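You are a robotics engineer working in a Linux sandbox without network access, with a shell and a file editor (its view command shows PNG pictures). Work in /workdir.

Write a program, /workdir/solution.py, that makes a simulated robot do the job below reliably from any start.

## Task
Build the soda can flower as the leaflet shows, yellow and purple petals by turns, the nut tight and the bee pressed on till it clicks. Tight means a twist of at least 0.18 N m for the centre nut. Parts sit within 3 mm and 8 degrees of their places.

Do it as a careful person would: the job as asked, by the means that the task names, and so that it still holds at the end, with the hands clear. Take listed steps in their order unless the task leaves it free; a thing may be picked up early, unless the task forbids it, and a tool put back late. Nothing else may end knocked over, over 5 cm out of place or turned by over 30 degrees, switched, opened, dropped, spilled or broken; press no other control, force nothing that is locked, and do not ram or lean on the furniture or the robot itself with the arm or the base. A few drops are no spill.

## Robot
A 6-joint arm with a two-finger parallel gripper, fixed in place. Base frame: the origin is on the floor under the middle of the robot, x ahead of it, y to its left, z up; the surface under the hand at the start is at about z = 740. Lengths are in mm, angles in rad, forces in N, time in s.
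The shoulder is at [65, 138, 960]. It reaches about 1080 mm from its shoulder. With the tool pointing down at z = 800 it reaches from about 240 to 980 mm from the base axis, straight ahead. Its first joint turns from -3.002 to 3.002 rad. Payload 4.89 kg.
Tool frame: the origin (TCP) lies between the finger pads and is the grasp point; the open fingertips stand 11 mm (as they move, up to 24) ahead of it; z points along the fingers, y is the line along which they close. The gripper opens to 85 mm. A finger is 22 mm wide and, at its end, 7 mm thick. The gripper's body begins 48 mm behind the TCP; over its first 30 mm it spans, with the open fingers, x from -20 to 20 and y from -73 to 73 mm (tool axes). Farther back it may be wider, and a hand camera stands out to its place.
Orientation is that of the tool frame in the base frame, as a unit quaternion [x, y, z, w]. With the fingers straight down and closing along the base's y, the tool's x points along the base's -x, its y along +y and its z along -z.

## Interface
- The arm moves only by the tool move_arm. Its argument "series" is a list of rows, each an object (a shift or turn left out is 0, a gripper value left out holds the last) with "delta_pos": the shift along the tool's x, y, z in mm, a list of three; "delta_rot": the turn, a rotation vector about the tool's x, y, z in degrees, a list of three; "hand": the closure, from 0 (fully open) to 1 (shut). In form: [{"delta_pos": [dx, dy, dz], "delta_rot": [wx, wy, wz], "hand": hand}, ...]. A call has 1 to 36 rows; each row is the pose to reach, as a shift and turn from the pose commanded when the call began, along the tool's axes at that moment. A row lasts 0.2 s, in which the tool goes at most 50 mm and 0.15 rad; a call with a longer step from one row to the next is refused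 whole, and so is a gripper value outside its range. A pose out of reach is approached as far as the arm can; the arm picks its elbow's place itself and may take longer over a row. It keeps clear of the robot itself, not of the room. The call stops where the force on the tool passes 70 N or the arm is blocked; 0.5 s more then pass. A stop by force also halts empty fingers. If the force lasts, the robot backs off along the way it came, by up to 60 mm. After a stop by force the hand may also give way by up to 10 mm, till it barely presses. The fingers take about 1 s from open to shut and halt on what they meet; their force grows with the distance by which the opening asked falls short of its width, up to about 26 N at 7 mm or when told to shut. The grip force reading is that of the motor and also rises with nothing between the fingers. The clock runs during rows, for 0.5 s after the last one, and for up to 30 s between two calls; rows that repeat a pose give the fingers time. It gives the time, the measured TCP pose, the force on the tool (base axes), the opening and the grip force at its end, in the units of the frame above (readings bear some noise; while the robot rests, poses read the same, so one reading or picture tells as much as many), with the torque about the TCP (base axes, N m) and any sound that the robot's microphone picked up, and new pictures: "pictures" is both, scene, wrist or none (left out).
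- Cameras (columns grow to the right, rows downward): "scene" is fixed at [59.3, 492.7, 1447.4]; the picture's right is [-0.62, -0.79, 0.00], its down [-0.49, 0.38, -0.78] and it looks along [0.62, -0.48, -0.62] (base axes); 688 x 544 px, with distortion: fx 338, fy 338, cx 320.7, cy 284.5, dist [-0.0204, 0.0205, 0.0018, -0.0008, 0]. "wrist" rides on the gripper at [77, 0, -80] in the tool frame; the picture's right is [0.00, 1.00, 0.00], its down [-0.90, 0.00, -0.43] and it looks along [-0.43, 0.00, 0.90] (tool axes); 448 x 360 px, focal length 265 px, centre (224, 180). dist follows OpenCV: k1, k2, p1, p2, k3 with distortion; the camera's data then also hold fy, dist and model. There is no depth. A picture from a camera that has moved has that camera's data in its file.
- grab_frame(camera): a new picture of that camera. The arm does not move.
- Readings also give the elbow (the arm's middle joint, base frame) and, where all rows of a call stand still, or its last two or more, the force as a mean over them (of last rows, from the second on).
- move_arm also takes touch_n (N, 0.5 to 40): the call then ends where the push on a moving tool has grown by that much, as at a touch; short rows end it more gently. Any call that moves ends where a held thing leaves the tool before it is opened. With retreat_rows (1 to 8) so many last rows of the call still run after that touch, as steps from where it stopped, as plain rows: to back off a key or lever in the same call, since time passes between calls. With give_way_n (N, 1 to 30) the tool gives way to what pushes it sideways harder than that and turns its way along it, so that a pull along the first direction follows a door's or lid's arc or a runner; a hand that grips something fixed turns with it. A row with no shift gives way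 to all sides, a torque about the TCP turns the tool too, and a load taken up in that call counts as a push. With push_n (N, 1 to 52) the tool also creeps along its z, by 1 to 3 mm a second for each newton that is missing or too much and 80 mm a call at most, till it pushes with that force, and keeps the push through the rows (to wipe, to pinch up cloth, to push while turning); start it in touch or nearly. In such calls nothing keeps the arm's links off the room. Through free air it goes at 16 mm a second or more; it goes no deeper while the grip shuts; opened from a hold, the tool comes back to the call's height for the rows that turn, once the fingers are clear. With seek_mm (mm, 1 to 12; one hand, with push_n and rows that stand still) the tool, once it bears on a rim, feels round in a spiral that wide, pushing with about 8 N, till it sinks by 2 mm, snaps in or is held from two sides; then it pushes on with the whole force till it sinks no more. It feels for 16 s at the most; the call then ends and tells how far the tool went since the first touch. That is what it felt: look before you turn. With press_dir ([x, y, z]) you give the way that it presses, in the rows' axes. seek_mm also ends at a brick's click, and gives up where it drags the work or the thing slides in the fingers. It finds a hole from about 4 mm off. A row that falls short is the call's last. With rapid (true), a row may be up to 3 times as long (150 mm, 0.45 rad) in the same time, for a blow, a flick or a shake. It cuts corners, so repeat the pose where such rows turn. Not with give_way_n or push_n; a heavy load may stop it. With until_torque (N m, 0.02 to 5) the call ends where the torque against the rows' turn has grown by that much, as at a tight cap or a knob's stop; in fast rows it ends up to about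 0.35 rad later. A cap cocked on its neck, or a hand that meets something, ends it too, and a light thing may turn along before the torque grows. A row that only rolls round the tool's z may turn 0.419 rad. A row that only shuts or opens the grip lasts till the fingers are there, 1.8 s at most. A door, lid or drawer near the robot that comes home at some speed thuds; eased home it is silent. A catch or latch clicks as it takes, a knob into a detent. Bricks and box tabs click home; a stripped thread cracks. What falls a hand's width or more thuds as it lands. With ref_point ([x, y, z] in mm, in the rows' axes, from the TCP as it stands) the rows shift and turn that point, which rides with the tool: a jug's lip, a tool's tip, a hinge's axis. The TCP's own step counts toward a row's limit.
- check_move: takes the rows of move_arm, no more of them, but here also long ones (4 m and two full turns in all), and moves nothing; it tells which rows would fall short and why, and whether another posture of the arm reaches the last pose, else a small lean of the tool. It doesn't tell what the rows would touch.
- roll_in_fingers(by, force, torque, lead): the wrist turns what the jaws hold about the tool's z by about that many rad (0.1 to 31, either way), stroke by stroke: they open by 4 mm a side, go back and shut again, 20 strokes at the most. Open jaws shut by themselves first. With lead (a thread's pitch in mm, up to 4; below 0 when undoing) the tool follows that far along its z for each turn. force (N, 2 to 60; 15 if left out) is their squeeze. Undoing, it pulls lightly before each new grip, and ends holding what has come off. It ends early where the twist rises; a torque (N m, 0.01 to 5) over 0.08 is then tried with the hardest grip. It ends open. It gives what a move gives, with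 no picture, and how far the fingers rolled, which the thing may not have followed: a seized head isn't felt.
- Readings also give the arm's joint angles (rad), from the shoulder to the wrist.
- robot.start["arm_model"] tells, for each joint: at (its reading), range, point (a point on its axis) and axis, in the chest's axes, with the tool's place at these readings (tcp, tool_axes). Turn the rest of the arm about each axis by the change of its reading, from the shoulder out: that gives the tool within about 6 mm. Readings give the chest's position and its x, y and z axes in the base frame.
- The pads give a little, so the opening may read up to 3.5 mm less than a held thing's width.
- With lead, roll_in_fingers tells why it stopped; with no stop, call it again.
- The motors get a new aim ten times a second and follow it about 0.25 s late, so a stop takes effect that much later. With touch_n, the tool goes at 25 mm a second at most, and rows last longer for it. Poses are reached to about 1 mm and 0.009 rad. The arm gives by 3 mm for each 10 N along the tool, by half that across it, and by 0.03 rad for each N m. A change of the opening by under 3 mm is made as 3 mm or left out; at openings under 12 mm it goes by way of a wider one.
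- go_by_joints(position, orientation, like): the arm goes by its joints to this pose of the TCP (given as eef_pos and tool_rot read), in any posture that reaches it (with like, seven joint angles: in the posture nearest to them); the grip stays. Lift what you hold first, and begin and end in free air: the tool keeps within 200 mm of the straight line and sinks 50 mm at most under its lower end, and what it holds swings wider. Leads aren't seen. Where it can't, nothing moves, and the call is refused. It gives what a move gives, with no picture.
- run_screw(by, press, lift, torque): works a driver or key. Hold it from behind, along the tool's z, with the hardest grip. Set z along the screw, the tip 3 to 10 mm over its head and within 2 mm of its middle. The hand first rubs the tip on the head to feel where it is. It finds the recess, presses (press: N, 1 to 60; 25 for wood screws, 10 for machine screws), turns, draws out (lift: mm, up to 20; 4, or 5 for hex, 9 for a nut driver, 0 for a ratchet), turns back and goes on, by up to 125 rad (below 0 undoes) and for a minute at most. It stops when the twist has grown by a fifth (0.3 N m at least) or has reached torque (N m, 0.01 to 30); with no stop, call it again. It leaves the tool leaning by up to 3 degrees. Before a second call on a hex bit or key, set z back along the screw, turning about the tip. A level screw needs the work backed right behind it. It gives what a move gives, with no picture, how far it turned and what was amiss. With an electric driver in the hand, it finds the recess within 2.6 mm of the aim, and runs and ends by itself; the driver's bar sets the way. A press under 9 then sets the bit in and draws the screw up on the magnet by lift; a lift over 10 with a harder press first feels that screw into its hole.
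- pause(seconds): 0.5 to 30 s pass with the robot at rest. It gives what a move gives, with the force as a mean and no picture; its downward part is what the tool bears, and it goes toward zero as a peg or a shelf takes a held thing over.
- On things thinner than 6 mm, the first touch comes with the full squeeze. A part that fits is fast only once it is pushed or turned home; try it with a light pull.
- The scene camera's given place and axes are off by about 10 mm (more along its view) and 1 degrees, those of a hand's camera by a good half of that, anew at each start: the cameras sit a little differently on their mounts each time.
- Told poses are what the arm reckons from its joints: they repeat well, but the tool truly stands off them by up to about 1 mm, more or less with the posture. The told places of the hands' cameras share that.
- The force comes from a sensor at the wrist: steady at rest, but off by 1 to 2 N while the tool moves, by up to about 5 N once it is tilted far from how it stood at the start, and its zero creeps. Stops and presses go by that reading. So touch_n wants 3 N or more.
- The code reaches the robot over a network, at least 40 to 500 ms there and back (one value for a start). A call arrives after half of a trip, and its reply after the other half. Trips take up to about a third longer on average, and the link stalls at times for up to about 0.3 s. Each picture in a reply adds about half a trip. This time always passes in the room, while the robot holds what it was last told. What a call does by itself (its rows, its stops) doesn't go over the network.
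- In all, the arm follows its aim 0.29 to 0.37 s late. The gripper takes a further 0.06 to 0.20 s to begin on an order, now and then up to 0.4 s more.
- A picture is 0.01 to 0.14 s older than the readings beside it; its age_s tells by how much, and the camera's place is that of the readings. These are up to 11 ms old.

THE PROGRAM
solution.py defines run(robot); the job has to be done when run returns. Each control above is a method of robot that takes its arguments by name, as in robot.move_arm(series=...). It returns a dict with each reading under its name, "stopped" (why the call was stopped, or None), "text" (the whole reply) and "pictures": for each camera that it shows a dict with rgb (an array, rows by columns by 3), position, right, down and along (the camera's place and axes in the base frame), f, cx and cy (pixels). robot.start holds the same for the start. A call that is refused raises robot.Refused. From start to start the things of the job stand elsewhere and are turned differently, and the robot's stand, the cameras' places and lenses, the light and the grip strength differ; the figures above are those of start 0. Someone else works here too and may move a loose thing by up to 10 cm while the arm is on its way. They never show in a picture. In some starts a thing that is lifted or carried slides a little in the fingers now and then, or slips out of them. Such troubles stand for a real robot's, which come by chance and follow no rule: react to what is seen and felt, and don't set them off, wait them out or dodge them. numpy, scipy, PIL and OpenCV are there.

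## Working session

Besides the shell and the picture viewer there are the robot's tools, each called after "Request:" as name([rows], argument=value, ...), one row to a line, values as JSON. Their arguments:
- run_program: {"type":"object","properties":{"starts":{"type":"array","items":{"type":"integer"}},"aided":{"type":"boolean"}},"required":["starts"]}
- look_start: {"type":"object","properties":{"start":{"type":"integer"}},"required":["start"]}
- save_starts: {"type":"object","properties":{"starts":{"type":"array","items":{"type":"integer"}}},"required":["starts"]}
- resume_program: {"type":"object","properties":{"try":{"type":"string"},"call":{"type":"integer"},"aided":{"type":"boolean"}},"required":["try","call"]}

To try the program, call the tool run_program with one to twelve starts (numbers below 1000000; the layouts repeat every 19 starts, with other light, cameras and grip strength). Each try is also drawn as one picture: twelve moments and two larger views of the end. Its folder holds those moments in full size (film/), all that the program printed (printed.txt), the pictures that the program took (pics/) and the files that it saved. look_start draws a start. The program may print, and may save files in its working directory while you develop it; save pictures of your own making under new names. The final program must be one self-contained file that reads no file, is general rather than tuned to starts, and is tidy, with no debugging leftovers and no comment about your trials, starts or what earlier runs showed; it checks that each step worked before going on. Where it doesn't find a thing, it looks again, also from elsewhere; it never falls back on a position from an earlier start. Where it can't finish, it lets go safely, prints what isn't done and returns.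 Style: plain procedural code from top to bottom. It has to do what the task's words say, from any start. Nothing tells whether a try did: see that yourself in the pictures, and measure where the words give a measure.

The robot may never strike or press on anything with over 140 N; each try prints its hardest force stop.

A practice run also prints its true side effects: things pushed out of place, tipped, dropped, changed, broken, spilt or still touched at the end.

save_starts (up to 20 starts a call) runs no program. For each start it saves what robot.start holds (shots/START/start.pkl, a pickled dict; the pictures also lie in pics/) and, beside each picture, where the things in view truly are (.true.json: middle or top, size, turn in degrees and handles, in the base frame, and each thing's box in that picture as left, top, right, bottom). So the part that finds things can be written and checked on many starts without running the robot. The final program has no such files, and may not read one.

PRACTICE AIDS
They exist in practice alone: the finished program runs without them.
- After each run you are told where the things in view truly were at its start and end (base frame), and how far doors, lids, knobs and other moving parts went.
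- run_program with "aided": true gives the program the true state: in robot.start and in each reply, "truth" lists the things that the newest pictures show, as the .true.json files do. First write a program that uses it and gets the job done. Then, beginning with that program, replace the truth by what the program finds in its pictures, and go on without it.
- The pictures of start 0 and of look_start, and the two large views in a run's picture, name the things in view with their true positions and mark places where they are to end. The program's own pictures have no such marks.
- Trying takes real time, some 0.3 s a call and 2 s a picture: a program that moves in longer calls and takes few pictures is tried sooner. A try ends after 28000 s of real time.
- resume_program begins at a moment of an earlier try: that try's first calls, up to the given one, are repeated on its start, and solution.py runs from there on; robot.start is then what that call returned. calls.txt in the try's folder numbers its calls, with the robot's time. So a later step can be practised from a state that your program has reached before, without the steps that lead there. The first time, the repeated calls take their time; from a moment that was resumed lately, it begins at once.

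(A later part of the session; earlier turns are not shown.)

```bash
cd /workdir && cat src/60_plan.py
```

```text
# ---------------------------------------------------------------- keeping clear

ROOMY = 10.0


def spheres_of(kind, pose):
    bulk = np.array(SHAPES[kind].bulk, float)
    return np.column_stack([bulk[:, :3] @ pose[1].T + pose[0], bulk[:, 3]])


def footprint(spheres, margin):
    mask = np.zeros(GRID.shape[:2], np.uint8)
    for sphere in spheres:
        cv2.circle(mask, [int(index) for index in cell_of(sphere)[::-1]], round((sphere[3] + margin) / CELL), 1, -1)
    return mask > 0


def scenery(without=None, built=None):
    """Spheres round the stand, what is built on it and the loose parts."""
    things = [("stand", (state.stand, np.eye(3)))]
    things += [(kind, shifted(pose, state.stand)) for kind, pose in (state.built.values() if built is None else built)]
    things += [(part.kind, part.pose) for part in state.loose if part is not without]
    return np.vstack([spheres_of(kind, pose) for kind, pose in things])


def map_obstacles():
    """Fills racks, leaning leaflets, the wall and all unknown things with points."""
    table = state.table
    solid = table.top & ~table.bare
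    rack = morph(solid & table.wood & ~table.big, cv2.MORPH_OPEN, 6)
    for part in state.loose:
        rack &= part.kind in PETALS or ~footprint(spheres_of(part.kind, part.pose), 8 if part.kind in TUMBLED else 14)
    other = solid & ~footprint(scenery(), 14) & ~morph(rack, cv2.MORPH_DILATE, 18)
    near_clutter = morph(table.big & table.wood, cv2.MORPH_DILATE, 150) & ~morph(table.big, cv2.MORPH_DILATE, 18)
    slim = morph(other & near_clutter & morph(table.top, cv2.MORPH_ERODE, 48), cv2.MORPH_OPEN, 6)
    other = morph(other, cv2.MORPH_OPEN, 12) | morph(slim, cv2.MORPH_DILATE, 18)
    paper = morph(other & table.big & (cv2.blur(table.white.astype(np.float32), (9, 9)) > 0.25), cv2.MORPH_DILATE, 6)
    other |= paper
    height = np.where(other, 910.0, np.where(rack, 758.0, 0.0))
    depth = np.zeros(paper.shape[1])
    for row in range(len(paper)):
        depth = (depth + CELL) * other[row]
        height[row] = np.where(paper[row], np.minimum(TABLE_Z + 1.8 * depth, 1020), height[row])
    wall = np.nonzero(table.bare.any(1))[0].max() + 2
    height[wall:wall + 1] = 1400
    tops = np.column_stack([GRID[height > 0][:, :2], height[height > 0]])
    rim = height - cv2.erode(height, np.ones((3, 3), np.uint8)) > 15
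    sides = [GRID[rim & (height > z)] + (z - TABLE_Z) * UP for z in range(750, 1400, 10)]
    state.obstacles = cKDTree(np.vstack([tops, *sides, [(0, 0, 0)]]))


def hand_spheres(gap):
    """Spheres round the hand in the tool frame; the first twelve are the fingertips."""
    half, tip = gap / 2, fingertip(gap)
    spheres = [(x, s * (half + 3.5), tip - z, 3.5) for s in (-1, 1) for x in (-7.5, 0, 7.5) for z in (3.5, 11)]
    for s in (-1, 1):
        spheres += [(x, s * (half + 7), tip - 22, 7) for x in (-5, 5)]
        spheres += [(0, s * (half + 12), tip - 38, 13), (0, s * max(half + 16, 38), -38, 18),
                    (0, s * (40 + 0.15 * gap), -62, 22), (0, s * 18, -68, 22), (-38, s * 9, -104, 20)]
    return np.array(spheres + [(0, 0, z, 42) for z in (-112, -145, -180, -212)] + [(82, 0, -92, 27), (52, 0, -104, 20)])


def clearance(pose, gap, spheres, load=None):
    """Room in mm round hand, wrist and load at a tool pose; below zero where it collides or is out of reach."""
    p, R = pose
    _, last, spare, links = arm_posture(p, R)
    if spare < 0 or abs(last) > 172:
        return -1000.0
    body = hand_spheres(gap) if load is None else np.vstack([hand_spheres(gap), load])
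    centres = np.vstack([p + body[:, :3] @ R.T, links])
    room = np.minimum(state.obstacles.query(centres, distance_upper_bound=120)[0], centres[:, 2] - TABLE_Z)
    room = np.minimum(room, (cdist(centres, spheres[:, :3]) - spheres[:, 3]).min(1)) - np.r_[body[:, 3], [60] * len(links)]
    room[:12] = np.where(room[:12] < 2, 4 * room[:12] + 4, room[:12] + 10)
    return room.min()


def within_reach(pose, z, pull=0.0):
    """The pose lifted to the height z and drawn towards the robot until the arm reaches it."""
    inward = -unit(level(pose[0] - state.shoulder, 0))
    p = level(pose[0], max(z, pose[0][2])) + pull * inward
    for _ in range(25):
        if -np.inf < arm_posture(p, pose[1])[2] < 12:
            p = p + 12 * inward
    return p, pose[1]


def way_out(pose, back, z, pull):
    """Via poses that draw a low hand back along its fingers and then lift it to the height z."""
    drawn = backed(pose, back * (pose[0][2] < 900))
    return [drawn, within_reach(drawn, z, pull)]


def pace(leg):
    """The length of a row on this leg: short where the hand is low and near the stand."""
    near = any(p[2] < 960 and apart(p, state.stand) < 280 for p, _ in poses_between(*leg))
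    return 24.0 if near else 45.0


def travel(goal, gap=None, look=False):
    """Goes to a tool pose by the first way that has room; tells whether the arm got there."""
    start, spheres = state.aim, scenery()
    load = spheres_of(state.load.kind, state.load.held) if state.load else None
    gaps = np.linspace(finger_gap() if gap is None else gap, finger_gap(), 3)

    def room_at(pose):
        changing = np.ptp(gaps) > 2 and np.linalg.norm(pose[0] - start[0]) < 250
        return min(clearance(pose, width, spheres, load) for width in gaps[:3 if changing else 1])

    wanted = min(18, room_at(start) - 1, room_at(goal) - 1)
    ways = [[]] + [way_out(start, backs[0], z, pull) + way_out(goal, backs[1], z, pull)[::-1]
                   for backs in ((0, 0), (130, 0), (0, 130), (130, 130))
                   for pull in (0, 60, 160) for z in (max(start[0][2], goal[0][2], 880), 1010, 1070)]
    best_room, best_legs = -np.inf, None
    for way in ways:
        corners = [start]
        for via in way:
            if min(np.linalg.norm(via[0] - other[0]) for other in (corners[-1], goal)) > 3:
                corners.append(via)
        legs = list(zip(corners, corners[1:] + [goal]))
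        room = min(room_at(pose) for leg in legs for pose in poses_between(*leg, step=18))
        if room > best_room:
            best_room, best_legs = room, legs
        if room >= wanted:
            break
    poses = [pose for leg in best_legs for pose in poses_between(*leg, pace(leg)) + [leg[1]]]
    return best_room > min(wanted, 0) - 3 and run_poses(poses, gap=gap, look=look)


def roomiest(options, room_of):
    """Of (penalty, choice) pairs the choice with the least penalty, counting lack of room as one too."""
    best_cost, best = np.inf, None
    for penalty, choice in sorted(options, key=lambda option: option[0]):
        if penalty >= best_cost:
            break
        room = room_of(choice)
        if room > 0 and penalty + 3 * max(0.0, ROOMY - room) < best_cost:
            best_cost, best = penalty + 3 * max(0.0, ROOMY - room), choice
    return best, best_cost


def in_shade(target, towards_eye, spheres):
    """Whether one of the spheres hides the target from this direction."""
    offsets = spheres[:, :3] - target
    along = offsets @ towards_eye
    return ((along > 35) & (np.linalg.norm(offsets - along[:, None] * towards_eye, axis=1) < spheres[:, 3] + 16)).any()


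def viewpoint(target, towards_eye, distance, gap=85):
    """A free tool pose whose camera looks at the target from about this direction, past the flower if it is on the table."""
    options, spheres = [], scenery()
    for yaw in range(-180, 180, 20):
        for pitch in (-30, -18, -6, 6, 18, 28):
            R = downward(yaw, pitch)
            back = -R @ CAMERA_AXES[:, 2]
            penalty = angle_between(back, towards_eye) + 0.04 * swing(R, state.aim[1]) + 70 * (target[2] < 790 and in_shade(target, back, spheres))
            options += [(penalty + 0.15 * extra, (target + (distance + extra) * back - R @ CAMERA_AT, R)) for extra in (0, 50, 110)]
    return roomiest(options, lambda pose: clearance(pose, gap, spheres) - 10)[0]


# ---------------------------------------------------------------- the flower's plan

STACK = [("spacer", 52), ("leaves", 68), ("spacer", 80), ("leaves", 96), ("spacer", 108), ("calyx", 124), ("hub", 140)]
SEATS = {"dome": 153.5, "nut": 167.5, "bee": 184.0}


def slot_pose(index, hub):
    return compose(hub, (SLOT_RADIUS * spoke(36 * index) + HUB_THICK * UP, attitude(36 * index)))


def whole_flower():
    """All parts up to the petals at their places, relative to the stand."""
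    stack = [(kind, (z * UP, attitude(state.axis))) for kind, z in STACK]
    return stack + [(PETALS[index % 2], slot_pose(index, stack[-1][1])) for index in range(10)]


def hub_pose():
    return shifted(state.built["hub"][1], state.stand)


def places_for(kind):
    """The poses on the flower that the part may take now, each with its name."""
    if kind in PETALS:
        return [(index, slot_pose(index, hub_pose())) for index in range(PETALS.index(kind), 10, 2) if index not in state.built]
    yaw = heading(hub_pose()[1][:, 0]) if "hub" in state.built else state.axis
    period = 72 if kind == "bee" else SHAPES[kind].period or 12
    return [(kind, (level(state.stand, STEM_TOP + 5), attitude(yaw + offset))) for offset in range(0, 360, period)]


def grips_for(part, to_place):
    """Tool poses in the part's frame by which it can be taken, each with a penalty.

    Between its neighbours on the hub a petal has room only with the fingers in line with its blade.
    """
    shape = SHAPES[part.kind]
    tip = fingertip(shape.width)
    if part.kind in PETALS:
        yaws = [(side + offset, abs(offset) / 2) for side in (90, 270) for offset in (0, -12, 12)]
        yaws = yaws if to_place else [(yaw, 0) for yaw in range(0, 360, 15)]
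    elif part.kind == "leaves":
        yaws = [(side + offset, abs(offset) / 3) for side in (0, 180) for offset in (0, -15, 15, -30, 30)]
    elif part.kind == "bee":
        yaws = [(0, 0), (180, 0)]
    else:
        yaws = [(yaw, 0) for yaw in range(0, 360, 12)]
    grips = []
    for pitch in (0, -10, 10, -20, 20):
        point = (shape.tips + max(0.0, 11 * np.sin(np.radians(abs(pitch))) - 1)) * UP
        for yaw, penalty in yaws:
            R = downward(yaw, pitch)
            grips.append((penalty + abs(pitch) * (1.0 if part.kind in PETALS else 2.5), (point - tip * R[:, 2], R)))
    return grips


def turning_grips(part):
    """Like grips_for, for a tumbled part; the camera has to be on the side that comes up."""
    shape, grips = SHAPES[part.kind], []
    for back, edge in shape.turns:
        up = unit(part.pose[1][2] - (part.pose[1][2] @ back) * back)
        for rank, lean in enumerate(np.radians(shape.leans)):
            z, wide = -np.cos(lean) * up - np.sin(lean) * back, np.cos(lean) * back - np.sin(lean) * up
            point = edge * back + (shape.tips + 22 * np.sin(lean)) * up + 11 * wide
            grips += [(3 * rank + 40 * (1 - s), (point - fingertip(shape.width) * z, np.column_stack([s * wide, np.cross(z, s * wide), z])))
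                      for s in (-1, 1)]
    return grips


def blade_grips(part):
    """Like grips_for, by the upper half of a blade that stands on edge."""
    side, grips = np.sign(part.pose[1][2, 1]), []
    normal = unit(np.array([-0.2, -0.2 * side, 1.0]))
    for x in (42, 34, 50):
        for lean in (0, -15, 15, -30, 30, -50, 50):
            z = turn(lean * normal) @ unit(np.array([0, -side, -0.2]))
            tip = blade([x], [side])[0] + 9 * z
            grips += [((abs(x - 42) + abs(lean)) / 3, (tip - fingertip(0) * z, np.column_stack([np.cross(y, z), y, z]))) for y in (normal, -normal)]
    return grips


def failures_near(pose, distance):
    return sum(np.linalg.norm(pose[0] - tried[0]) < distance and swing(pose[1], tried[1]) < 25 for tried in state.failed)


def grip_room(part, grip, spheres):
    tool = compose(part.pose, grip)
    return min(clearance(backed(tool, distance), SHAPES[part.kind].opening, spheres) for distance in (0, 15, 35, 60))


def place_room(kind, tool, spheres):
    gap = SHAPES[kind].opening if kind in (*PETALS, *TUMBLED) else SHAPES[kind].width
    return min(clearance(shifted(tool, height * UP), gap, spheres) for height in (1, 30))


def choose_grip(part, places=None, built=None):
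    """The best grip that has room on the table and, if places are given, at one of them; and its cost."""
    spheres = scenery(part, built)

    def room_of(grip):
        room = grip_room(part, grip, spheres) if failures_near(compose(part.pose, grip), 10) < 2 else -1.0
        if room > 0 and places and not any(place_room(part.kind, compose(pose, grip), spheres) > 0 for _, pose in places):
            return -1.0
        return room

    def awkwardness(grip):
        tool = compose(part.pose, grip)
        return abs(arm_posture(*tool)[1]) / 60 + 15 * failures_near(tool, 15)

    if part.kind in TUMBLED:
        grips = blade_grips(part) if part.kind == "petal on edge" else turning_grips(part)
    else:
        grips = grips_for(part, bool(places))
    return roomiest([(penalty + awkwardness(grip), grip) for penalty, grip in grips], room_of)


def elbow_room(without=None):
    """For each place on the table, a penalty for being cramped, near the flower or awkward to reach; and the bare room round it."""
    bare = state.table.bare & ~footprint(scenery(without), 0)
    room = cv2.distanceTransform(np.pad(bare, 1).astype(np.uint8), cv2.DIST_L2, 5)[1:-1, 1:-1] * CELL
    return (np.maximum(0, 105 - room) + np.maximum(0, 290 - np.linalg.norm(GRID - state.stand, axis=2))
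            + np.maximum(0, abs(np.hypot(GRID[..., 0], GRID[..., 1]) - 620) - 170)) / 2, room


def free_spots():
    """Bare places on the table, each with a penalty."""
    penalty, room = elbow_room()
    cost = np.where(room > 45, np.linalg.norm(GRID - state.aim[0], axis=2) / 25 + penalty, np.inf)[::7, ::7].ravel()
    return [(cost[index], GRID[::7, ::7].reshape(-1, 3)[index]) for index in np.argsort(cost)[:50] if cost[index] < np.inf]


def resting_place(part):
    """The best pose in which to set the held part on the table, such that it is easy to take again."""
    shape, spots, spheres, options = SHAPES[part.kind], free_spots(), scenery(), []
    tips = np.array([(x, s * (shape.opening / 2 + 7), fingertip(shape.width)) for x in (-11, 11) for s in (-1, 1)])
    hull = np.vstack([shape.hull, (tips - part.held[0]) @ part.held[1]])
    for penalty, pitch, roll in shape.downs:
        for yaw in range(0, 360, 20):
            R = attitude(yaw, pitch, roll)
            facing = heading(R[:, 0] if abs(R[2, 2]) > 0.7 else -R[:, 2])
            foot = level(-R @ (shape.hull.mean(0)), 1 - (hull @ R[2]).min())
            if (R @ part.held[1].T)[2, 2] < -0.1:
                options += [(penalty + cost + abs(wrap(facing - heading(spot))) / 20, (spot + foot, R)) for cost, spot in spots]

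    def room_of(pose):
        room = -1 if failures_near(pose, 120) else place_room(part.kind, compose(pose, inverse(part.held)), spheres)
        on_its_side = TUMBLED.get(part.kind) == PETALS and pose[1][2, 2] < 0.7
        return -1 if room > 0 and on_its_side and choose_grip(SimpleNamespace(kind="petal on its side", pose=pose))[1] > 40 else room

    return roomiest(options, room_of)[0]


def pushes_for(part):
    """The ways in which the part can slide to a better place: a penalty, where the fingertips begin, and their stroke."""
    body, others, cramped = spheres_of(part.kind, part.pose), scenery(part), elbow_room(part)[0]
    inland, pushes = morph(state.table.top, cv2.MORPH_ERODE, 40), []

    def room(shift):
        centres = body[:, :3] + shift
        return (np.minimum(state.obstacles.query(centres)[0], (cdist(centres, others[:, :3]) - others[:, 3]).min(1)) - body[:, 3]).min()

    for way in spoke(np.arange(0, 360, 20)):
        offsets = body[:, :3] - part.pose[0]
        in_lane = abs(offsets @ np.cross(UP, way)) < body[:, 3] + 12
        behind = max([8.0, *(body[:, 3] - offsets @ way)[in_lane]]) + 14
        for length in (30, 60, 100):
            if min(room(s * way) for s in range(10, length + 1, 10)) > min(0, room(0 * way)) - 3 and inland[cell_of(part.pose[0] + length * way)]:
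                penalty = cramped[cell_of(part.pose[0] + length * way)] + behind / 3
                pushes.append((penalty, level(part.pose[0] - behind * way, TABLE_Z), (length + min(behind, 30) - 8) * way))
    return pushes


def choose_push(part):
    """The best tool pose from which shut fingers can push the part into the open, and their stroke."""
    options, spheres, others = [], scenery(), scenery(part)
    leans = [(0, 0)] + [(lean, side) for lean in (20, 35, 48) for side in range(0, 360, 30)]
    for penalty, start, stroke in pushes_for(part):
        for lean, side in leans:
            for yaw in range(0, 360, 90):
                R = turn(lean * spoke(side + 90)) @ downward(yaw + (side if lean else heading(stroke)))
                tool = start + (3 + 11 * np.sin(np.radians(lean))) * UP - fingertip(0) * R[:, 2], R
                options.append((penalty + lean / 3, (tool, stroke)))

    def room_of(push):
        tool, stroke = push
        room = -1 if failures_near(tool, 20) else clearance(tool, 0, spheres)
        return room if room < 0 else min(*[clearance(backed(tool, distance), 0, spheres) for distance in (20, 45, 70)],
                                         *[clearance(shifted(tool, share * stroke), 0, others) for share in (0, 0.3, 0.6, 1)])

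    return roomiest(options, room_of)[0]
```

```bash
cd /workdir && sed -n 1,360p src/70_actions.py
```

```text
# ---------------------------------------------------------------- looking

SURVEY = ([(410, y, -12) for y in (280, 80, -120, -320, -520)] + [(570, y, -12) for y in (-520, -320, -120, 80, 280)]
          + [(690, 280, 3), (700, 80, 3), (700, -120, 3), (690, -320, 3), (660, -520, 8)])
EDGES = ([(270, y, 0.3) for y in (320, 110, -100, -310, -520)] + [(480, -700, -0.3), (760, -680, -0.7)]
         + [(1000, y, -0.7) for y in (-420, -120, 180)] + [(760, 420, -0.4), (480, 420, -0.2)])


def go(pose, gap=None, look=False):
    """Travels to the pose; gives the view from there if asked for."""
    if not travel(pose, gap, look):
        raise Setback("the arm found no way through")
    return take_view(state.reply) if look else None


def look_from(target, towards_eye, distance, gap=85):
    pose = viewpoint(target, towards_eye, distance, gap)
    return [take_view(state.reply)] if pose and travel(pose, gap, look=True) else []


def rise():
    """Draws the hand back and up, clear of all that is on the table."""
    move(backed(state.aim, 30), step=15)
    for _ in range(3):
        if travel(within_reach((state.aim[0], downward(lean_and_yaw(*state.aim)[1])), 1060)):
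            return
        feel(backed(state.aim, 50), force=6)
    feel(within_reach(state.aim, 1060), force=8)


def look_round():
    """Takes pictures of the whole table from above."""
    rise()
    replies = []
    for x, y, pitch in SURVEY:
        R = downward(0, pitch)
        if move((np.array([x, y, 1130.0]) - R @ CAMERA_AT, R), gap=85, look=True):
            replies.append(state.reply)
    if state.tint is None:
        state.tint = table_tint([reply["pictures"]["wrist"]["rgb"] for reply in replies[:10]])
    return [take_view(reply) for reply in replies]


def flower_spheres():
    return np.vstack([np.zeros((0, 4))] + [spheres_of(kind, shifted(pose, state.stand)) for kind, pose in state.built.values()])


def blank_out(view):
    """Marks as hidden what the flower covers in the view."""
    for sphere in flower_spheres():
        depth = (sphere[:3] - view.eye) @ view.axes[:, 2]
        if depth > 40:
            middle = [int(v) for v in project(view, sphere[:3])]
            cv2.circle(view.labels, middle, int(view.f * (sphere[3] + 5) / depth), HIDDEN, -1)
    return view


def still_needed(kind):
    return NEEDED[kind] - sum(built == kind for built, _ in state.built.values())


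def is_missing(kind):
    """Whether a part that could be of this kind is neither built in nor known to lie on the table."""
    def short_of(kinds):
        return sum(map(still_needed, kinds)) > sum(part.kind in kinds or TUMBLED.get(part.kind) == kinds for part in state.loose)

    return kind != "stand" and short_of(TUMBLED.get(kind, (kind,))) and (kind not in PETALS or short_of(PETALS))


def take_stock(views):
    """Finds the loose parts in the views."""
    for view in views:
        blank_out(view)
    state.loose = [part for kind in NEEDED if kind != "stand" and still_needed(kind) > 0
                   for part in find_parts(kind, views, SHAPES[kind].sure)[:still_needed(kind)]]


def is_new(part):
    return all(apart(a, b) > 16 for other in state.loose
               for a, b in [(part.pose[0], other.pose[0]), (middle_of(part.kind, part.pose), middle_of(other.kind, other.pose))])


def candidates(views, least):
    """The missing parts, upright or fallen over, that the views seem to show; the likeliest first."""
    parts = [part for kind in filter(is_missing, SHAPES) for part in find_parts(kind, views, least * SHAPES[kind].sure)]
    return sorted(filter(is_new, parts), key=lambda part: -part.score / SHAPES[part.kind].sure)


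def stray_petal(middle, reach, heights, views):
    """A petal that lies anyhow round this place, clear of all that is known."""
    spheres = scenery()
    spheres = spheres[np.linalg.norm(spheres[:, :2] - middle[:2], axis=1) < 1.5 * reach + 20]
    across = np.arange(-reach, reach + 1, 2.0)
    spots = middle + np.stack(np.meshgrid(across, across, heights), -1).reshape(-1, 3)
    for sphere in spheres:
        spots = spots[np.linalg.norm(spots - sphere[:3], axis=1) > sphere[3] + 2.5]
    known = [part.pose[0] for part in state.loose] + [pose[0] + state.stand for _, pose in state.built.values()]
    return petal_among(spots, views, known)


def look_at(middle, away, within=50):
    """Looks closely at a place on the table, from all round if need be; tells whether a missing part lies there."""
    views = []
    for sides in ((-35, 35), (130, -130)):
        views += [blank_out(view) for side in sides for view in look_from(middle, UP + 0.7 * spoke(away + side), 180)]
        found = [part for part in candidates(views, 1) if apart(middle_of(part.kind, part.pose), middle) < within]
        if found:
            break
    if not found and len(views) > 2 and any(map(is_missing, PETALS)):
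        found = list(filter(None, [stray_petal(level(middle, TABLE_Z), within + 10, range(6, 46, 2), views)]))
    state.loose += found[:1]
    if not found:
        state.failed.append((middle, np.eye(3)))
    return bool(found)


def looks_in_vain(point):
    return failures_near((point, np.eye(3)), 25)


def look_closer(views):
    """Looks closely at whatever may be a missing part."""
    for likely in sorted(candidates(views, 0.6), key=lambda part: looks_in_vain(middle_of(part.kind, part.pose)))[:7]:
        if is_missing(likely.kind) and is_new(likely):
            look_at(middle_of(likely.kind, likely.pose), heading(likely.pose[1][:, 2]))


def look_for_knobs(views):
    """Looks closely at the brown lumps on the table that belong to nothing known."""
    open_table = morph(state.table.bare, cv2.MORPH_CLOSE, 45) & ~morph(state.table.big, cv2.MORPH_ERODE, 6)
    open_table &= np.linalg.norm(GRID - state.stand, axis=2) > 66
    knobs = knobs_among(np.vstack([GRID[open_table] + z * UP for z in (7, 15, 23, 31)]), views, 2)
    knobs = [knob for knob in knobs if all(apart(knob, part.pose[0]) > 14 for part in state.loose)]
    for knob in sorted(knobs, key=looks_in_vain)[:6]:
        if any(map(is_missing, PETALS)):
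            look_at(knob, heading(knob - state.stand))


def complete_stock(views):
    """Searches for the parts that the views did not show: fallen over, on the flower, under it or at the table's edges."""
    look_closer(views)
    if "hub" in state.built:
        clear_flower()
    if any(map(is_missing, SHAPES)):
        sights = [(np.array([x, y, TABLE_Z]), UP + lean * spoke(heading((x, y))), 370) for x, y, lean in EDGES]
        sights += [(state.stand + 90 * spoke(side), UP + 0.9 * spoke(side), 290) for side in range(30, 360, 60)]
        views = [blank_out(view) for sight in sights for view in look_from(*sight)] + views
        look_closer(views)
        look_for_knobs(views)


def get_bearings():
    """Maps the table, calibrates the camera and finds the stand and the parts."""
    views = look_round()
    for calibrated in (False, True):
        map_table(views)
        stands, hubs = (find_parts(kind, views, 0.3, 4 if calibrated else 1) for kind in ("stand", "hub"))
        if not stands or not hubs:
            raise Setback("the stand or the hub is not in sight")
        state.stand = level(stands[0].pose[0], TABLE_Z)
        take_stock(views)
        map_obstacles()
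        if not calibrated:
            middle = hubs[0].pose[0] + HUB_THICK * UP
            close = [view for side in (-90, 0, 90)
                     for view in look_from(middle, UP - 0.45 * spoke(heading(middle) + side), 190)]
            for _ in range(3):
                used, error = calibrate(close + views_of(middle, views, 5), hubs[0])
            yaws = [heading(view.R[:, 0]) for view in used]
            if len(used) < 4 or error > 0.6 or np.linalg.norm(spoke(np.array(yaws)).mean(0)) > 0.92:
                raise Setback("the camera is not calibrated")
            for view in views:
                place_camera(view, state.mount)
    complete_stock(views)
    map_obstacles()
    state.axis = arm_posture(state.stand + 200 * UP, downward())[0] + 18


def unblocked(outline, pose, spheres):
    """The outline without the points that the spheres hide from the eye."""
    centres = (spheres[:, :3] - pose[0]) @ pose[1]

    def seen(eye):
        points, tangents = outline(eye)
        offsets = centres - points[:, None]
        along = (offsets * unit(eye - points)[:, None]).sum(2)
        free = ~((along > spheres[:, 3]) & ((offsets ** 2).sum(2) - along ** 2 < spheres[:, 3] ** 2)).any(1)
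        return points[free], tangents[free]

    return seen


def in_the_way(view):
    """Spheres round all that may hide a part of the flower in this view."""
    held = [spheres_of(state.load.kind, compose((view.p, view.R), state.load.held))] if state.load else []
    return np.vstack([flower_spheres(), *held])


def track_stand(views):
    """Follows the pot and its stem; tells whether the views, and the newest by itself, show them."""
    guess = state.stand, np.eye(3)
    outline = unblocked(lambda eye: joined(stand_outline(eye), stem_outline(eye)), guess, in_the_way(views[0]))
    share, pose = fit_pose(outline, guess, views, [3, 3, 0.3, 0.01, 0.01, 0.01])
    if min(share, edge_share(outline, pose, views[-1:])) < 0.3:
        return False
    state.stand = level(pose[0], TABLE_Z)
    return True


def set_hub(pose, colours):
    """Notes where the hub is, and the petals in its slots."""
    state.stand = level(pose[0], TABLE_Z)
    hub = (pose[0][2] - TABLE_Z) * UP, attitude(heading(pose[1][:, 0]))
    state.built = {name: entry for name, entry in state.built.items() if name not in range(10)}
    state.built["hub"] = "hub", hub
    state.built.update({index: (colour, slot_pose(index, hub)) for index, colour in colours.items()})


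def track_hub(views):
    """Follows the hub on the stem, and the petals with it; tells whether the views show it."""
    colours = {index: state.built[index][0] for index in range(10) if index in state.built}
    free = [index for index in range(10) if index not in colours]
    p, R = hub_pose()
    spheres, fits = in_the_way(views[-1]), []
    spheres = spheres[spheres[:, 2] > p[2] + 9]
    for shifts in ([0 * UP], ring(5, 0, 6)):
        for guess in [(p + shift, attitude(yaw) @ R) for shift in shifts for yaw in range(-16, 17, 4)]:
            outline = unblocked(lambda eye: hub_outline(eye, free), guess, spheres)
            share, pose = fit_pose(outline, guess, views, [3, 3, 0.8, 0.3, 0.3, 3], reaches=(5, 3, 2, 1.5))
            fits.append((share * slot_match(pose, views), pose))
        score, pose = max(fits, key=lambda fit: fit[0])
        if score > 0.33:
            outline = unblocked(lambda eye: raised_hub_outline(eye, free), pose, spheres)
            _, pose = fit_pose(outline, pose, list(map(without_wood, views)), [1, 1, 0.8, 0.3, 0.3, 1.5], reaches=(2, 1.5, 1.5))
            set_hub(pose, colours)
            return True
    return False


def is_crooked(seat, views):
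    """Whether the views show the petal at this seat too high or askew."""
    guesses = [compose(seat, (z * UP, attitude(0, pitch))) for z, pitch in ((0, 2), (4, 10), (7, 18), (2, -6), (3, -14), (5, -22), (7, -30))]
    share, pose = max((fit_pose(petal_outline, guess, views, [0.5, 0.5, 2, 1.5, 4, 2], seat[1]) for guess in guesses), key=lambda fit: fit[0])
    return share < 0.4 or pose[0][2] - seat[0][2] > 2.6 or swing(pose[1], seat[1]) > 7.5


def count_petals(views):
    """Reads from the views which slots hold which petals; yellow ones count as the even slots.

    Once the nut clamps the hub, so that a petal can be drawn out safely, a crooked one does not count.
    """
    hub, colours = hub_pose(), {}
    for index in range(10):
        seats = [compose(slot_pose(index, hub), (z * UP, attitude(0, pitch))) for z, pitch in ((0, 4), (5, 11))]
        score, colour = max((pose_match(SHAPES[colour].marks[:2], seat, views), colour) for colour in PETALS for seat in seats)
        if score > 0.55 and not ("nut" in state.built and is_crooked(slot_pose(index, hub), views)):
            colours[index] = colour
    if sum(colour != PETALS[index % 2] for index, colour in colours.items()) > len(colours) / 2:
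        hub, colours = (hub[0], hub[1] @ attitude(36)), {(index - 1) % 10: colour for index, colour in colours.items()}
    set_hub(hub, colours)


def is_seated(name, views):
    """Whether the views show a part of the stack at its place on the stem."""
    kind, pose = state.built[name]
    shape, (p, R) = SHAPES[kind], shifted(pose, state.stand)
    guesses = [(p, attitude(yaw) @ R) for yaw in ((0, -8, 8, -16, 16, -24, 24) if shape.period else (0,))]
    share, pose = max((fit_pose(shape.outline, guess, views, [0.5, 0.5, 1.5, 0.5, 0.5, 4]) for guess in guesses), key=lambda fit: fit[0])
    return share > 0.35 and abs(pose[0][2] - p[2]) < 3.5 and pose_match(shape.marks[:1], pose, views) > 0.25


def track_flower(views):
    return track_hub(views) if "hub" in state.built else track_stand(views)


def stem_top(view):
    """Where the stem's end is, by a view from above and by what stands round it."""
    share, pose = fit_pose(stem_outline, (state.stand, np.eye(3)), [view], [1, 1, 0.01, 0.01, 0.01, 0.01], reaches=(3, 2, 1.5))
    seen = share > 0.55 and apart(pose[0], state.stand) < 2
    return level((pose[0] + state.stand) / 2 if seen else state.stand, STEM_TOP)


def find_flower(all_round=False):
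    """Looks for the stand, or the hub once it is on, and counts the petals; gives the views."""
    kind, known = "hub" if "hub" in state.built else "stand", state.stand
    height, distance, marks = (894, 190, HUB_FROM_AFAR) if kind == "hub" else (850, 250, SHAPES[kind].marks)

    def look(sides, lean, distance):
        return [view for side in sides for view in look_from(level(state.stand, height), UP - lean * spoke(heading(state.stand) + side), distance)]

    for side in (0, -60, 60):
        views = look((side - 50, side + 50), 0.5, distance)
        if views and track_flower(views):
            if all_round or "nut" in state.built:
                views += look((side + 110, side + 180, side - 110, side), 0.6, distance)
                track_flower(views)
            if kind == "hub":
                count_petals(views)
            return views
        state.stand = known
        wide, foot = look([side], 0.3, 310), hub_pose()[0] if kind == "hub" else known
        guesses = [(foot + [x, y, 0], np.eye(3)) for x in range(-130, 131, 5) for y in range(-130, 131, 5)]
        if wide:
            state.stand = level(search_pose(marks, guesses, wide + views, [3, 3, 0, 0, 0, 0])[1][0], TABLE_Z)
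    state.stand = known
    raise Setback("the " + kind + " is not to be found")


def recheck(part, views):
    """Measures a loose part anew in close views; one that was found again after a doubt is doubted less."""
    shape, views = SHAPES[part.kind], list(map(blank_out, views))
    guesses = part.pose, search_pose(shape.marks, [part.pose], views, spread_of(part.kind, 2.3, 3))[1]
    score, pose = max((measure_part(part.kind, guess, views) for guess in guesses), key=lambda fit: fit[0])
    newest = max(pose_match(shape.marks, pose, views[-1:]) / 0.5, edge_share(shape.outline, pose, views[-1:]) / 0.35)
    if min(score / (0.72 * shape.sure), newest) < 0.7 ** failures_near(part.pose, 10):
        state.failed.append(part.pose)
        raise Setback("the " + part.kind + " is not where it was")
    part.score, part.pose = score, pose


def check_hold(part, view):
    """Measures how the part sits in the fingers, unless an earlier view showed that better and it has not slid since."""
    shape, view = SHAPES[part.kind], in_hand(view)
    if part.kind in PETALS:
        outline, spread, view = held_petal_outline, [0.5, 0.3, 0.4, 0.7, 1.5, 3], without_wood(view)
    else:
        outline, spread = shape.outline, [1.5, 0.3, 0.7, 0.3, 1.5, 3 if shape.period else 0.01]
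    (p, R), fits = part.gripped, []
    for slide in (0, 2.5, 4.5, 6.5):
        for yaw in (0, -5, 5, -10, 10) if shape.period and part.kind != "bee" else (0,):
            share, pose = fit_pose(outline, (p + slide * UP, R @ attitude(yaw)), [view], spread)
            fits.append((share - 0.005 * abs(yaw) - 0.08 * (slide > 0) - 0.06 * (pose[0][0] - p[0]) ** 2, share, pose))
    _, share, pose = max(fits, key=lambda fit: fit[0])
    if share > part.clearness or share > 0.6 and differs(pose, part.held):
        part.held, part.clearness = pose, share


def differs(a, b):
    return np.linalg.norm(a[0] - b[0]) > 1.2 or swing(a[1], b[1]) > 2.5


def has_shifted(petal, view):
    """Whether the view shows that the held petal has turned or slid since it was measured."""
    (p, R), view, fits = petal.held, without_wood(in_hand(view)), []
    for slide, yaw in [(0, yaw) for yaw in (0, -3, 3, -6, 6, -10, 10)] + [(2.5, 0), (5, 0)]:
        share, pose = fit_pose(petal_top_outline, (p + slide * UP, R @ attitude(yaw)), [view], [0.3, 0.1, 0.2, 0.2, 0.3, 3])
        fits.append((share - 0.1 * (slide > 0), pose))
    return differs(max(fits, key=lambda fit: fit[0])[1], petal.held)


# ---------------------------------------------------------------- handling

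def grip_pose(part, places):
    grip, _ = choose_grip(part, places)
    if grip is None:
        raise Setback("the " + part.kind + " cannot be gripped where it lies")
    return grip


def pick_up(part, places=None):
```

```bash
cd /workdir && sed -n 360,680p src/70_actions.py; cat src/80_run.py
```

```text
def pick_up(part, places=None):
    """Looks closely at the part, grips it and lifts it."""
    shape, views = SHAPES[part.kind], []
    grip = grip_pose(part, places)
    if shape.play or part.kind in TUMBLED:
        side = part.pose[1][:, 1] * np.sign((state.aim[0] - part.pose[0]) @ part.pose[1][:, 1])
        side = spoke(heading(part.pose[1][:, 2]) + 35) if part.kind in TUMBLED else side
        views += look_from(middle_of(part.kind, part.pose), UP + 0.8 * side, 170)
    tool = compose(part.pose, grip)
    wide = 60 if shape.play and clearance(backed(tool, 60), 60, scenery(part)) > 0 else shape.opening
    views.append(go(backed(tool, 60), wide, look=True))
    recheck(part, views)
    grip = grip_pose(part, places)
    go(backed(compose(part.pose, grip), 60), shape.opening)
    state.failed.append(compose(part.pose, grip))
    if not move(backed(compose(part.pose, grip), 22), step=20, look=True):
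        raise Setback("the hand met something over the " + part.kind)
    recheck(part, views + [take_view(state.reply)])
    take_hold(part, grip)


def take_hold(part, grip):
    """Comes down on the part from just above, grips it and lifts it."""
    shape, tool = SHAPES[part.kind], compose(part.pose, grip)
    if not feel(tool) and np.linalg.norm(tool_pose()[0] - tool[0]) > 2:
        raise Setback("the fingers met something at the " + part.kind)
    gap = set_gap(48 if part.kind == "dome" else 0)
    if gap < 0.5 or abs(gap - shape.width) > 2.5:
        set_gap(shape.opening)
        raise Setback("the fingers missed the " + part.kind)
    state.failed.pop()
    p, R = compose(inverse(tool_pose()), part.pose)
    part.held = part.gripped = p - [0, p[1] - inverse(grip)[0][1], 0], R
    part.clearness = 0.3
    state.loose = [other for other in state.loose if other is not part]
    state.load = part
    out = part.pose[1][:, 2] if part.kind in PETALS else UP
    if not (move(shifted(state.aim, 16 * out), step=5) and move(within_reach(state.aim, state.aim[0][2] + 30), step=15)):
        raise Setback("the " + part.kind + " did not come along")


def holding_at(pose):
    """The tool pose that holds the load at this pose."""
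    return compose(pose, inverse(state.load.held))


def imbalance(index):
    """How lopsided the hub is loaded with one more petal in this slot."""
    return np.linalg.norm(sum(spoke(36 * slot) for slot in range(10) if slot == index or slot in state.built))


def best_place(places, height, drawback=lambda name: 0.0):
    """Of the named poses the one that the hand reaches with most ease."""
    spheres = scenery()
    options = []
    for name, pose in places:
        last = arm_posture(*holding_at(shifted(pose, height * UP)))[1]
        options.append((abs(last - arm_posture(*state.aim)[1]) / 30 + abs(last) / 60 + 30 * drawback(name), (name, pose)))
    place, _ = roomiest(options, lambda place: place_room(state.load.kind, holding_at(shifted(place[1], height * UP)), spheres))
    if place is None:
        raise Setback("there is no room to place the " + state.load.kind)
    return place


def let_go(gap, clear):
    """Opens the fingers and draws them straight back."""
    set_gap(gap)
    state.load = None
    return move(backed(state.aim, clear), step=8, look=True)


def find_again(middle, away, within):
    if not look_at(middle, away, within):
        raise Setback("a part is not where it was left")


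def put_down():
    """Sets the load on the table, the right way up if the hand can hold it so, and looks how it lies."""
    part = state.load
    pose = resting_place(part)
    if pose is None:
        raise Stuck("there is no room to set the " + part.kind + " down")
    state.failed.append(pose)
    go(holding_at(shifted(pose, 40 * UP)))
    go(holding_at(shifted(pose, 14 * UP)))
    state.failed.pop()
    feel(holding_at(pose), step=3)
    let_go(SHAPES[part.kind].opening, 40)
    middle = middle_of(part.kind, pose)
    find_again(level(middle, TABLE_Z + 10), heading(-middle), 60)


def lift_away(petal):
    """Takes a petal from a cramped place and sets it down in the open."""
    shape, grip = SHAPES[petal.kind], grip_pose(petal, None)
    state.failed.append(compose(petal.pose, grip))
    view = go(backed(compose(petal.pose, grip), 40), shape.opening, look=True)
    if edge_share(shape.outline, petal.pose, [view]) < 0.25:
        raise Setback("the petal is not where it was")
    take_hold(petal, grip)
    put_down()


def clear_flower():
    """Takes off any petal that has jumped out of its slot and lies on the flower, or is jammed in it."""
    for _ in range(5):
        if not any(map(is_missing, PETALS)):
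            return
        views = find_flower(all_round=True)
        petal = any(map(is_missing, PETALS)) and stray_petal(hub_pose()[0], 64, range(20, 43, 2), views)
        if not petal:
            return
        lift_away(petal)


def push_out(part):
    """Slides a part that cannot be gripped where it lies into the open, with shut fingers."""
    push = choose_push(part)
    if push is None:
        raise Setback("the " + part.kind + " cannot be reached where it lies")
    tool, stroke = push
    state.failed.append(tool)
    go(backed(tool, 70), 0)
    if feel(tool):
        feel(shifted(tool, stroke), force=7)
        move(shifted(state.aim, -6 * unit(stroke)), step=6)
    move(backed(state.aim, 30), step=10)
    state.loose = [other for other in state.loose if other is not part]
    middle = level(part.pose[0] + stroke - 12 * unit(stroke), TABLE_Z + 10)
    find_again(middle, heading(middle - state.stand), 110)


def shift_part(part):
    """Brings a part to a better place on the table, or turns it the right way up."""
    state.shifts += 1
    if state.shifts > 90:
        raise Stuck("the " + part.kind + " does not come to lie well")
    if part.kind == "petal on its side" and not choose_grip(part)[0]:
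        part.kind, part.stray = "petal on edge", True
    if not choose_grip(part)[0]:
        push_out(part)
    elif part.stray:
        lift_away(part)
    else:
        pick_up(part)
        put_down()


def show_load(pose):
    """Holds the load at this pose and measures how it sits in the fingers; gives the view."""
    part = state.load
    go(holding_at(pose))
    run_poses([state.aim], look=True)
    if abs(finger_gap() - SHAPES[part.kind].width) > 2.5:
        raise Setback("the " + part.kind + " has slipped in the fingers")
    view = take_view(state.reply)
    check_hold(part, view)
    return view


def line_up(pose, earlier=()):
    """Holds the load at this pose and measures it and the flower, in this view and the earlier ones."""
    views = [*earlier, show_load(pose)]
    if not track_flower(views):
        raise Setback("the flower is not where it was")
    return views


def hole_miss(hole, goal):
    """How far the held part's hole, at this height in it, is off the goal."""
    error = compose(compose(tool_pose(), state.load.held), (hole * UP, np.eye(3)))[0] - goal
    return error, np.hypot(error[0], error[1]) / 0.25


def thread(part, seat, lowest=892.0):
    """Leads the held part down the stem until it is at its seat, the TCP is at its lowest or it meets something."""
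    _, (_, R) = best_place(places_for(part.kind), 0)
    ahead, aside = (unit(level(holding_at((UP, R))[1][:, axis], 0)) for axis in (0, 1))
    hole = DOME_HOLE if part.kind == "dome" else 0.0
    back = 62 if part.kind in ("leaves", "calyx", "hub") else 40
    for offset in (0 * ahead, 1.2 * ahead, -1.2 * ahead, aside, -aside, 2.4 * ahead, -2.4 * ahead):
        top = stem_top(line_up((level(state.stand, STEM_TOP + 22) - back * ahead, R))[0]) + offset
        move(holding_at((top + 14 * UP, R)))
        height = 2.5 + hover(holding_at((top + (2.5 - hole) * UP, R)), lambda: hole_miss(hole, top + 2.5 * UP))[2]
        feel(shifted(state.aim, -(height + 6) * UP), step=3, force=7)
        if compose(tool_pose(), part.held)[0][2] + hole < STEM_TOP - 4:
            feel(holding_at((level(top, max(TABLE_Z + seat, lowest - part.held[0][2])), R)), force=6)
            return R
        move(holding_at((top + 14 * UP, R)), step=5)
    raise Setback("the " + part.kind + " did not go onto the stem")


def stack_ring(part, name, seat):
    """Slides a spacer, a collar, the hub or the dome down the stem; the fingers stay above the petals' knobs."""
    R = thread(part, seat + 1.5, 933.5 if name == "dome" else 892)
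    state.built[name] = part.kind, (seat * UP, R)
    let_go(SHAPES[part.kind].width + (6 if name == "dome" else 12), STEM_TOP + 35 - state.aim[0][2])
    if not (is_seated(name, [take_view(state.reply)]) or any(is_seated(name, [view]) for view in find_flower())):
        del state.built[name]
        raise Setback("the " + part.kind + " is not at its place on the stem")


def touch_stem(R):
    """Sets the held petal's tab on the stem's end, unless the bee is on; gives the TCP's height there."""
    top = level(hub_pose()[0], STEM_TOP - TAB[2])
    expected = holding_at((top, R))[0][2]
    if "bee" in state.built:
        return expected
    move(holding_at((top + 8 * UP, R)), step=20)
    feel(holding_at((top - 6 * UP, R)), step=3)
    heights = []
    for _ in range(2):
        run_poses([shifted(state.aim, -0.8 * UP)] * 2)
        heights.append(tool_pose()[0][2])
    move(holding_at((top + 8 * UP, R)), step=4)
    if abs(np.mean(heights) - expected) > 3:
        raise Setback("the petal's tab did not meet the stem where it should")
    return np.mean(heights)


def tab_offset(view, index, touched):
    """Where the view shows the held tab's end, in the axes of its slot.

    One view does not tell how far off the tab is; the height at which it touched the stem does.
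    """
    p, R = guess = hub_pose()
    free, spheres = [slot for slot in range(10) if slot not in state.built], in_the_way(view)
    outline = unblocked(lambda eye: hub_outline(eye, free), guess, spheres[spheres[:, 2] > p[2] + 9])
    fits = [fit_pose(outline, (p, attitude(yaw) @ R), [view], [2, 2, 0.3, 0.05, 0.05, 3]) for yaw in (0, -1, 1, -2, 2)]
    share, hub = max(fits, key=lambda fit: fit[0])
    if share < 0.3:
        raise Setback("the flower is not where it was")
    mouth, axes = slot_pose(index, hub)
    p, R = compose((view.p, view.R), state.load.held)
    near_edge = np.array([(x, np.sign((view.eye - p) @ R[:, 1]) * TAB[1], TAB[2]) for x in np.linspace(-3, 3, 13)])
    pixel = project(view, p + R @ TAB_END) + [0, brightening(view, p + near_edge @ R.T) - 0.1]
    return (on_level(view, pixel, mouth[2] + view.p[2] - touched + STEM_OVER_HUB) - mouth) @ axes


def tab_miss(index, touched):
    """How far the held tab's end is off its place just over the slot."""
    error = tab_offset(take_view(state.reply), index, touched) - TAB_AIM
    return slot_pose(index, hub_pose())[1] @ error, max(abs(error) / (0.09, 0.15, 0.7))


def size_up(petal):
    """Measures the held petal and the hub from several sides; gives the free slot of its colour that it is to go into."""
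    index, seat = best_place(places_for(petal.kind), 0, imbalance)
    for angle in (0, -50, 50, 180):
        pose = shifted(seat, 55 * spoke(36 * index + angle + heading(hub_pose()[1][:, 0])) + 62 * UP)
        if petal.clearness < 0.75 and place_room(petal.kind, holding_at(pose), scenery()) > 5:
            show_load(pose)
    views, across = [], seat[1][:, 1]
    for shift in (45 * UP + 22 * across, 45 * UP - 22 * across, 62 * UP):
        views = line_up(shifted(slot_pose(index, hub_pose()), shift), views)
    if petal.clearness < 0.4 or np.linalg.norm(petal.held[0] - petal.gripped[0]) > 3.5:
        raise Setback("the " + petal.kind + " petal has slid in the fingers")
    return index


def set_petal(petal):
    """Lowers the held petal's tab into a slot without touching the hub, which would shake out the others."""
    for _ in range(4):
        index = size_up(petal)
        seat = slot_pose(index, hub_pose())
        touched = touch_stem(seat[1])
        p, R = holding_at(shifted(seat, seat[1] @ TAB_AIM))
        move((level(p, touched + 8), R), step=20)
        hover((level(p, touched - STEM_OVER_HUB + TAB_AIM[2]), R), lambda: tab_miss(index, touched), look=True)
        if not has_shifted(petal, take_view(state.reply)):
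            break
        move(shifted(state.aim, 20 * UP), step=5)
        petal.clearness = 0.3
    else:
        raise Setback("the " + petal.kind + " petal does not sit still in the fingers")
    mouth = touched - STEM_OVER_HUB
    if not (sink(mouth - np.array([0.6, 2.5, 3.8, 5.1]), 1.7) and sink(mouth - np.array([7.2, 9.3, 11.3]), 3)):
        move(shifted(state.aim, 20 * UP), step=3)
        raise Setback("the " + petal.kind + " petal did not go into its slot")
    if tool_pose()[0][2] > mouth + TAB[2] + 1:
        sink([state.aim[0][2] - 0.6], 3)
    state.built[index] = petal.kind, shifted(slot_pose(index, hub_pose()), -state.stand)
    let_go(18.5, 30)


def screw_nut(part):
    """Runs the nut down the thread until it is tight."""
    thread(part, SEATS["nut"])
    state.built["nut"] = "nut", (SEATS["nut"] * UP, np.eye(3))
    state.load = None
    slide = part.held[0][2] - part.gripped[0][2]
    if slide > 1.5:
        set_gap(36)
        feel(backed(state.aim, -slide), step=2)
    for _ in range(6):
        reply = take_reply(state.robot.roll_in_fingers(by=20, force=20, torque=0.22, lead=1.25))
        on_nut = finger_gap() > SHAPES["nut"].width
        tight = on_nut and "rose to the torque" in (reply["stopped"] or "")
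        if tight or not on_nut:
            break
    move(backed(state.aim, 45), step=10, look=True)
    if not (tight and (is_seated("nut", [take_view(state.reply)]) or is_seated("nut", find_flower()))):
        del state.built["nut"]
        raise Stuck("the nut is not down on the dome" if tight else "the nut does not get tight")


def press_bee(part):
    """Presses the bee's cap onto the stem's end until it clicks."""
    clicks = state.clicks
    R = thread(part, SEATS["bee"])
    for _ in range(16):
        if state.clicks == clicks and abs(state.reply["wrist_force"][2]) < 48:
            move(shifted(state.aim, -2 * UP), step=2)
    if state.clicks == clicks:
        move(shifted(state.aim, 40 * UP), step=5)
        raise Setback("the bee did not click")
    state.built["bee"] = "bee", (SEATS["bee"] * UP, R)
    let_go(SHAPES["bee"].opening, 45)


# ---------------------------------------------------------------- the job

def steps_left():
    """The names and kinds of the parts that the leaflet still asks for, in its order."""
    steps = [("hub" if kind == "hub" else kind + str(seat), kind) for kind, seat in STACK]
    steps += [(index, colour) for first, colour in enumerate(PETALS) for index in range(first, 10, 2)]
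    steps += [(kind, kind) for kind in SEATS]
    return [step for step in steps if step[0] not in state.built]


def gets_covered(part):
    """Whether the finished flower would be in the way of taking this part."""
    if part.kind not in (*PETALS, *SEATS) or apart(part.pose[0], state.stand) > 230 or len(steps_left()) < 4:
        return False
    return choose_grip(part, None, whole_flower())[1] > min(choose_grip(part)[1], 150) + 14


def tidy_up():
    """Stands tumbled parts up, and moves parts that lie too near the stand."""
    while True:
        tumbled = sorted((part for part in state.loose if part.kind in TUMBLED or part.stray), key=lambda part: choose_grip(part)[1])
        part = tumbled[0] if tumbled else next(filter(gets_covered, state.loose), None)
        if part is None or not tumbled and state.shifts > 12:
            return
        shift_part(part)


def do_step(name, kind):
    """Builds in one part of this kind, or first lays it so that it can be."""
    parts = [part for part in state.loose if part.kind == kind]
    if not parts:
        raise Setback("no " + kind + " is in sight")
    places = places_for(kind)
    part = min(parts, key=lambda part: min(choose_grip(part, places)[1], 200) + 0.01 * apart(part.pose[0], state.stand))
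    grip, _ = choose_grip(part, places)
    if grip is None or kind in PETALS and failures_near(compose(part.pose, grip), 15):
        shift_part(part)
        tidy_up()
        return
    pick_up(part, places)
    if kind in PETALS:
        set_petal(part)
    elif kind == "nut":
        screw_nut(part)
    elif kind == "bee":
        press_bee(part)
    else:
        stack_ring(part, name, SEATS["dome"] if kind == "dome" else STACK[len(state.built)][1])
    if "hub" in state.built:
        find_flower()


def free_the_hand():
    """Sets down what is still in the hand."""
    if state.load and finger_gap() > SHAPES[state.load.kind].width / 2:
        rise()
        put_down()
    state.load = None


def look_afresh():
    """Finds the flower and all loose parts."""
    if state.axis is None:
        get_bearings()
        find_flower()
    else:
        views = look_round()
        find_flower()
        take_stock(views)
        complete_stock(views)


def build():
    """Does the leaflet's steps; after a setback it looks round and goes on from what it sees."""
    setbacks, lost = [], True
    while lost or steps_left():
        try:
            if lost:
                free_the_hand()
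                look_afresh()
                tidy_up()
                lost = False
            else:
                do_step(*steps_left()[0])
        except Setback as setback:
            print("Setback:", setback)
            lost = True
            setbacks.append((len(state.built), str(setback)))
            if len(setbacks) > 40 or setbacks.count(setbacks[-1]) > 6:
                raise Stuck(setback)


def run(robot):
    state.robot, state.shoulder = robot, np.array(robot.start["chest position"]) + [60, 0, 0]
    state.mount, state.tint, state.axis, state.stand, state.obstacles = np.zeros(6), None, None, 0 * UP, cKDTree([0 * UP])
    state.built, state.loose, state.load, state.failed = {}, [], None, []
    state.clicks, state.shifts = 0, 0
    take_reply(robot.start)
    try:
        build()
        print("The flower is built.")
    except (Stuck, robot.Refused) as trouble:
        print("Stopped because", trouble)
        print("Not done:", ", ".join(kind for _, kind in steps_left()) or "the last check")
    try:
        free_the_hand()
    except (Stuck, Setback, robot.Refused) as trouble:
        print("On letting go:", trouble)
    rise()
```

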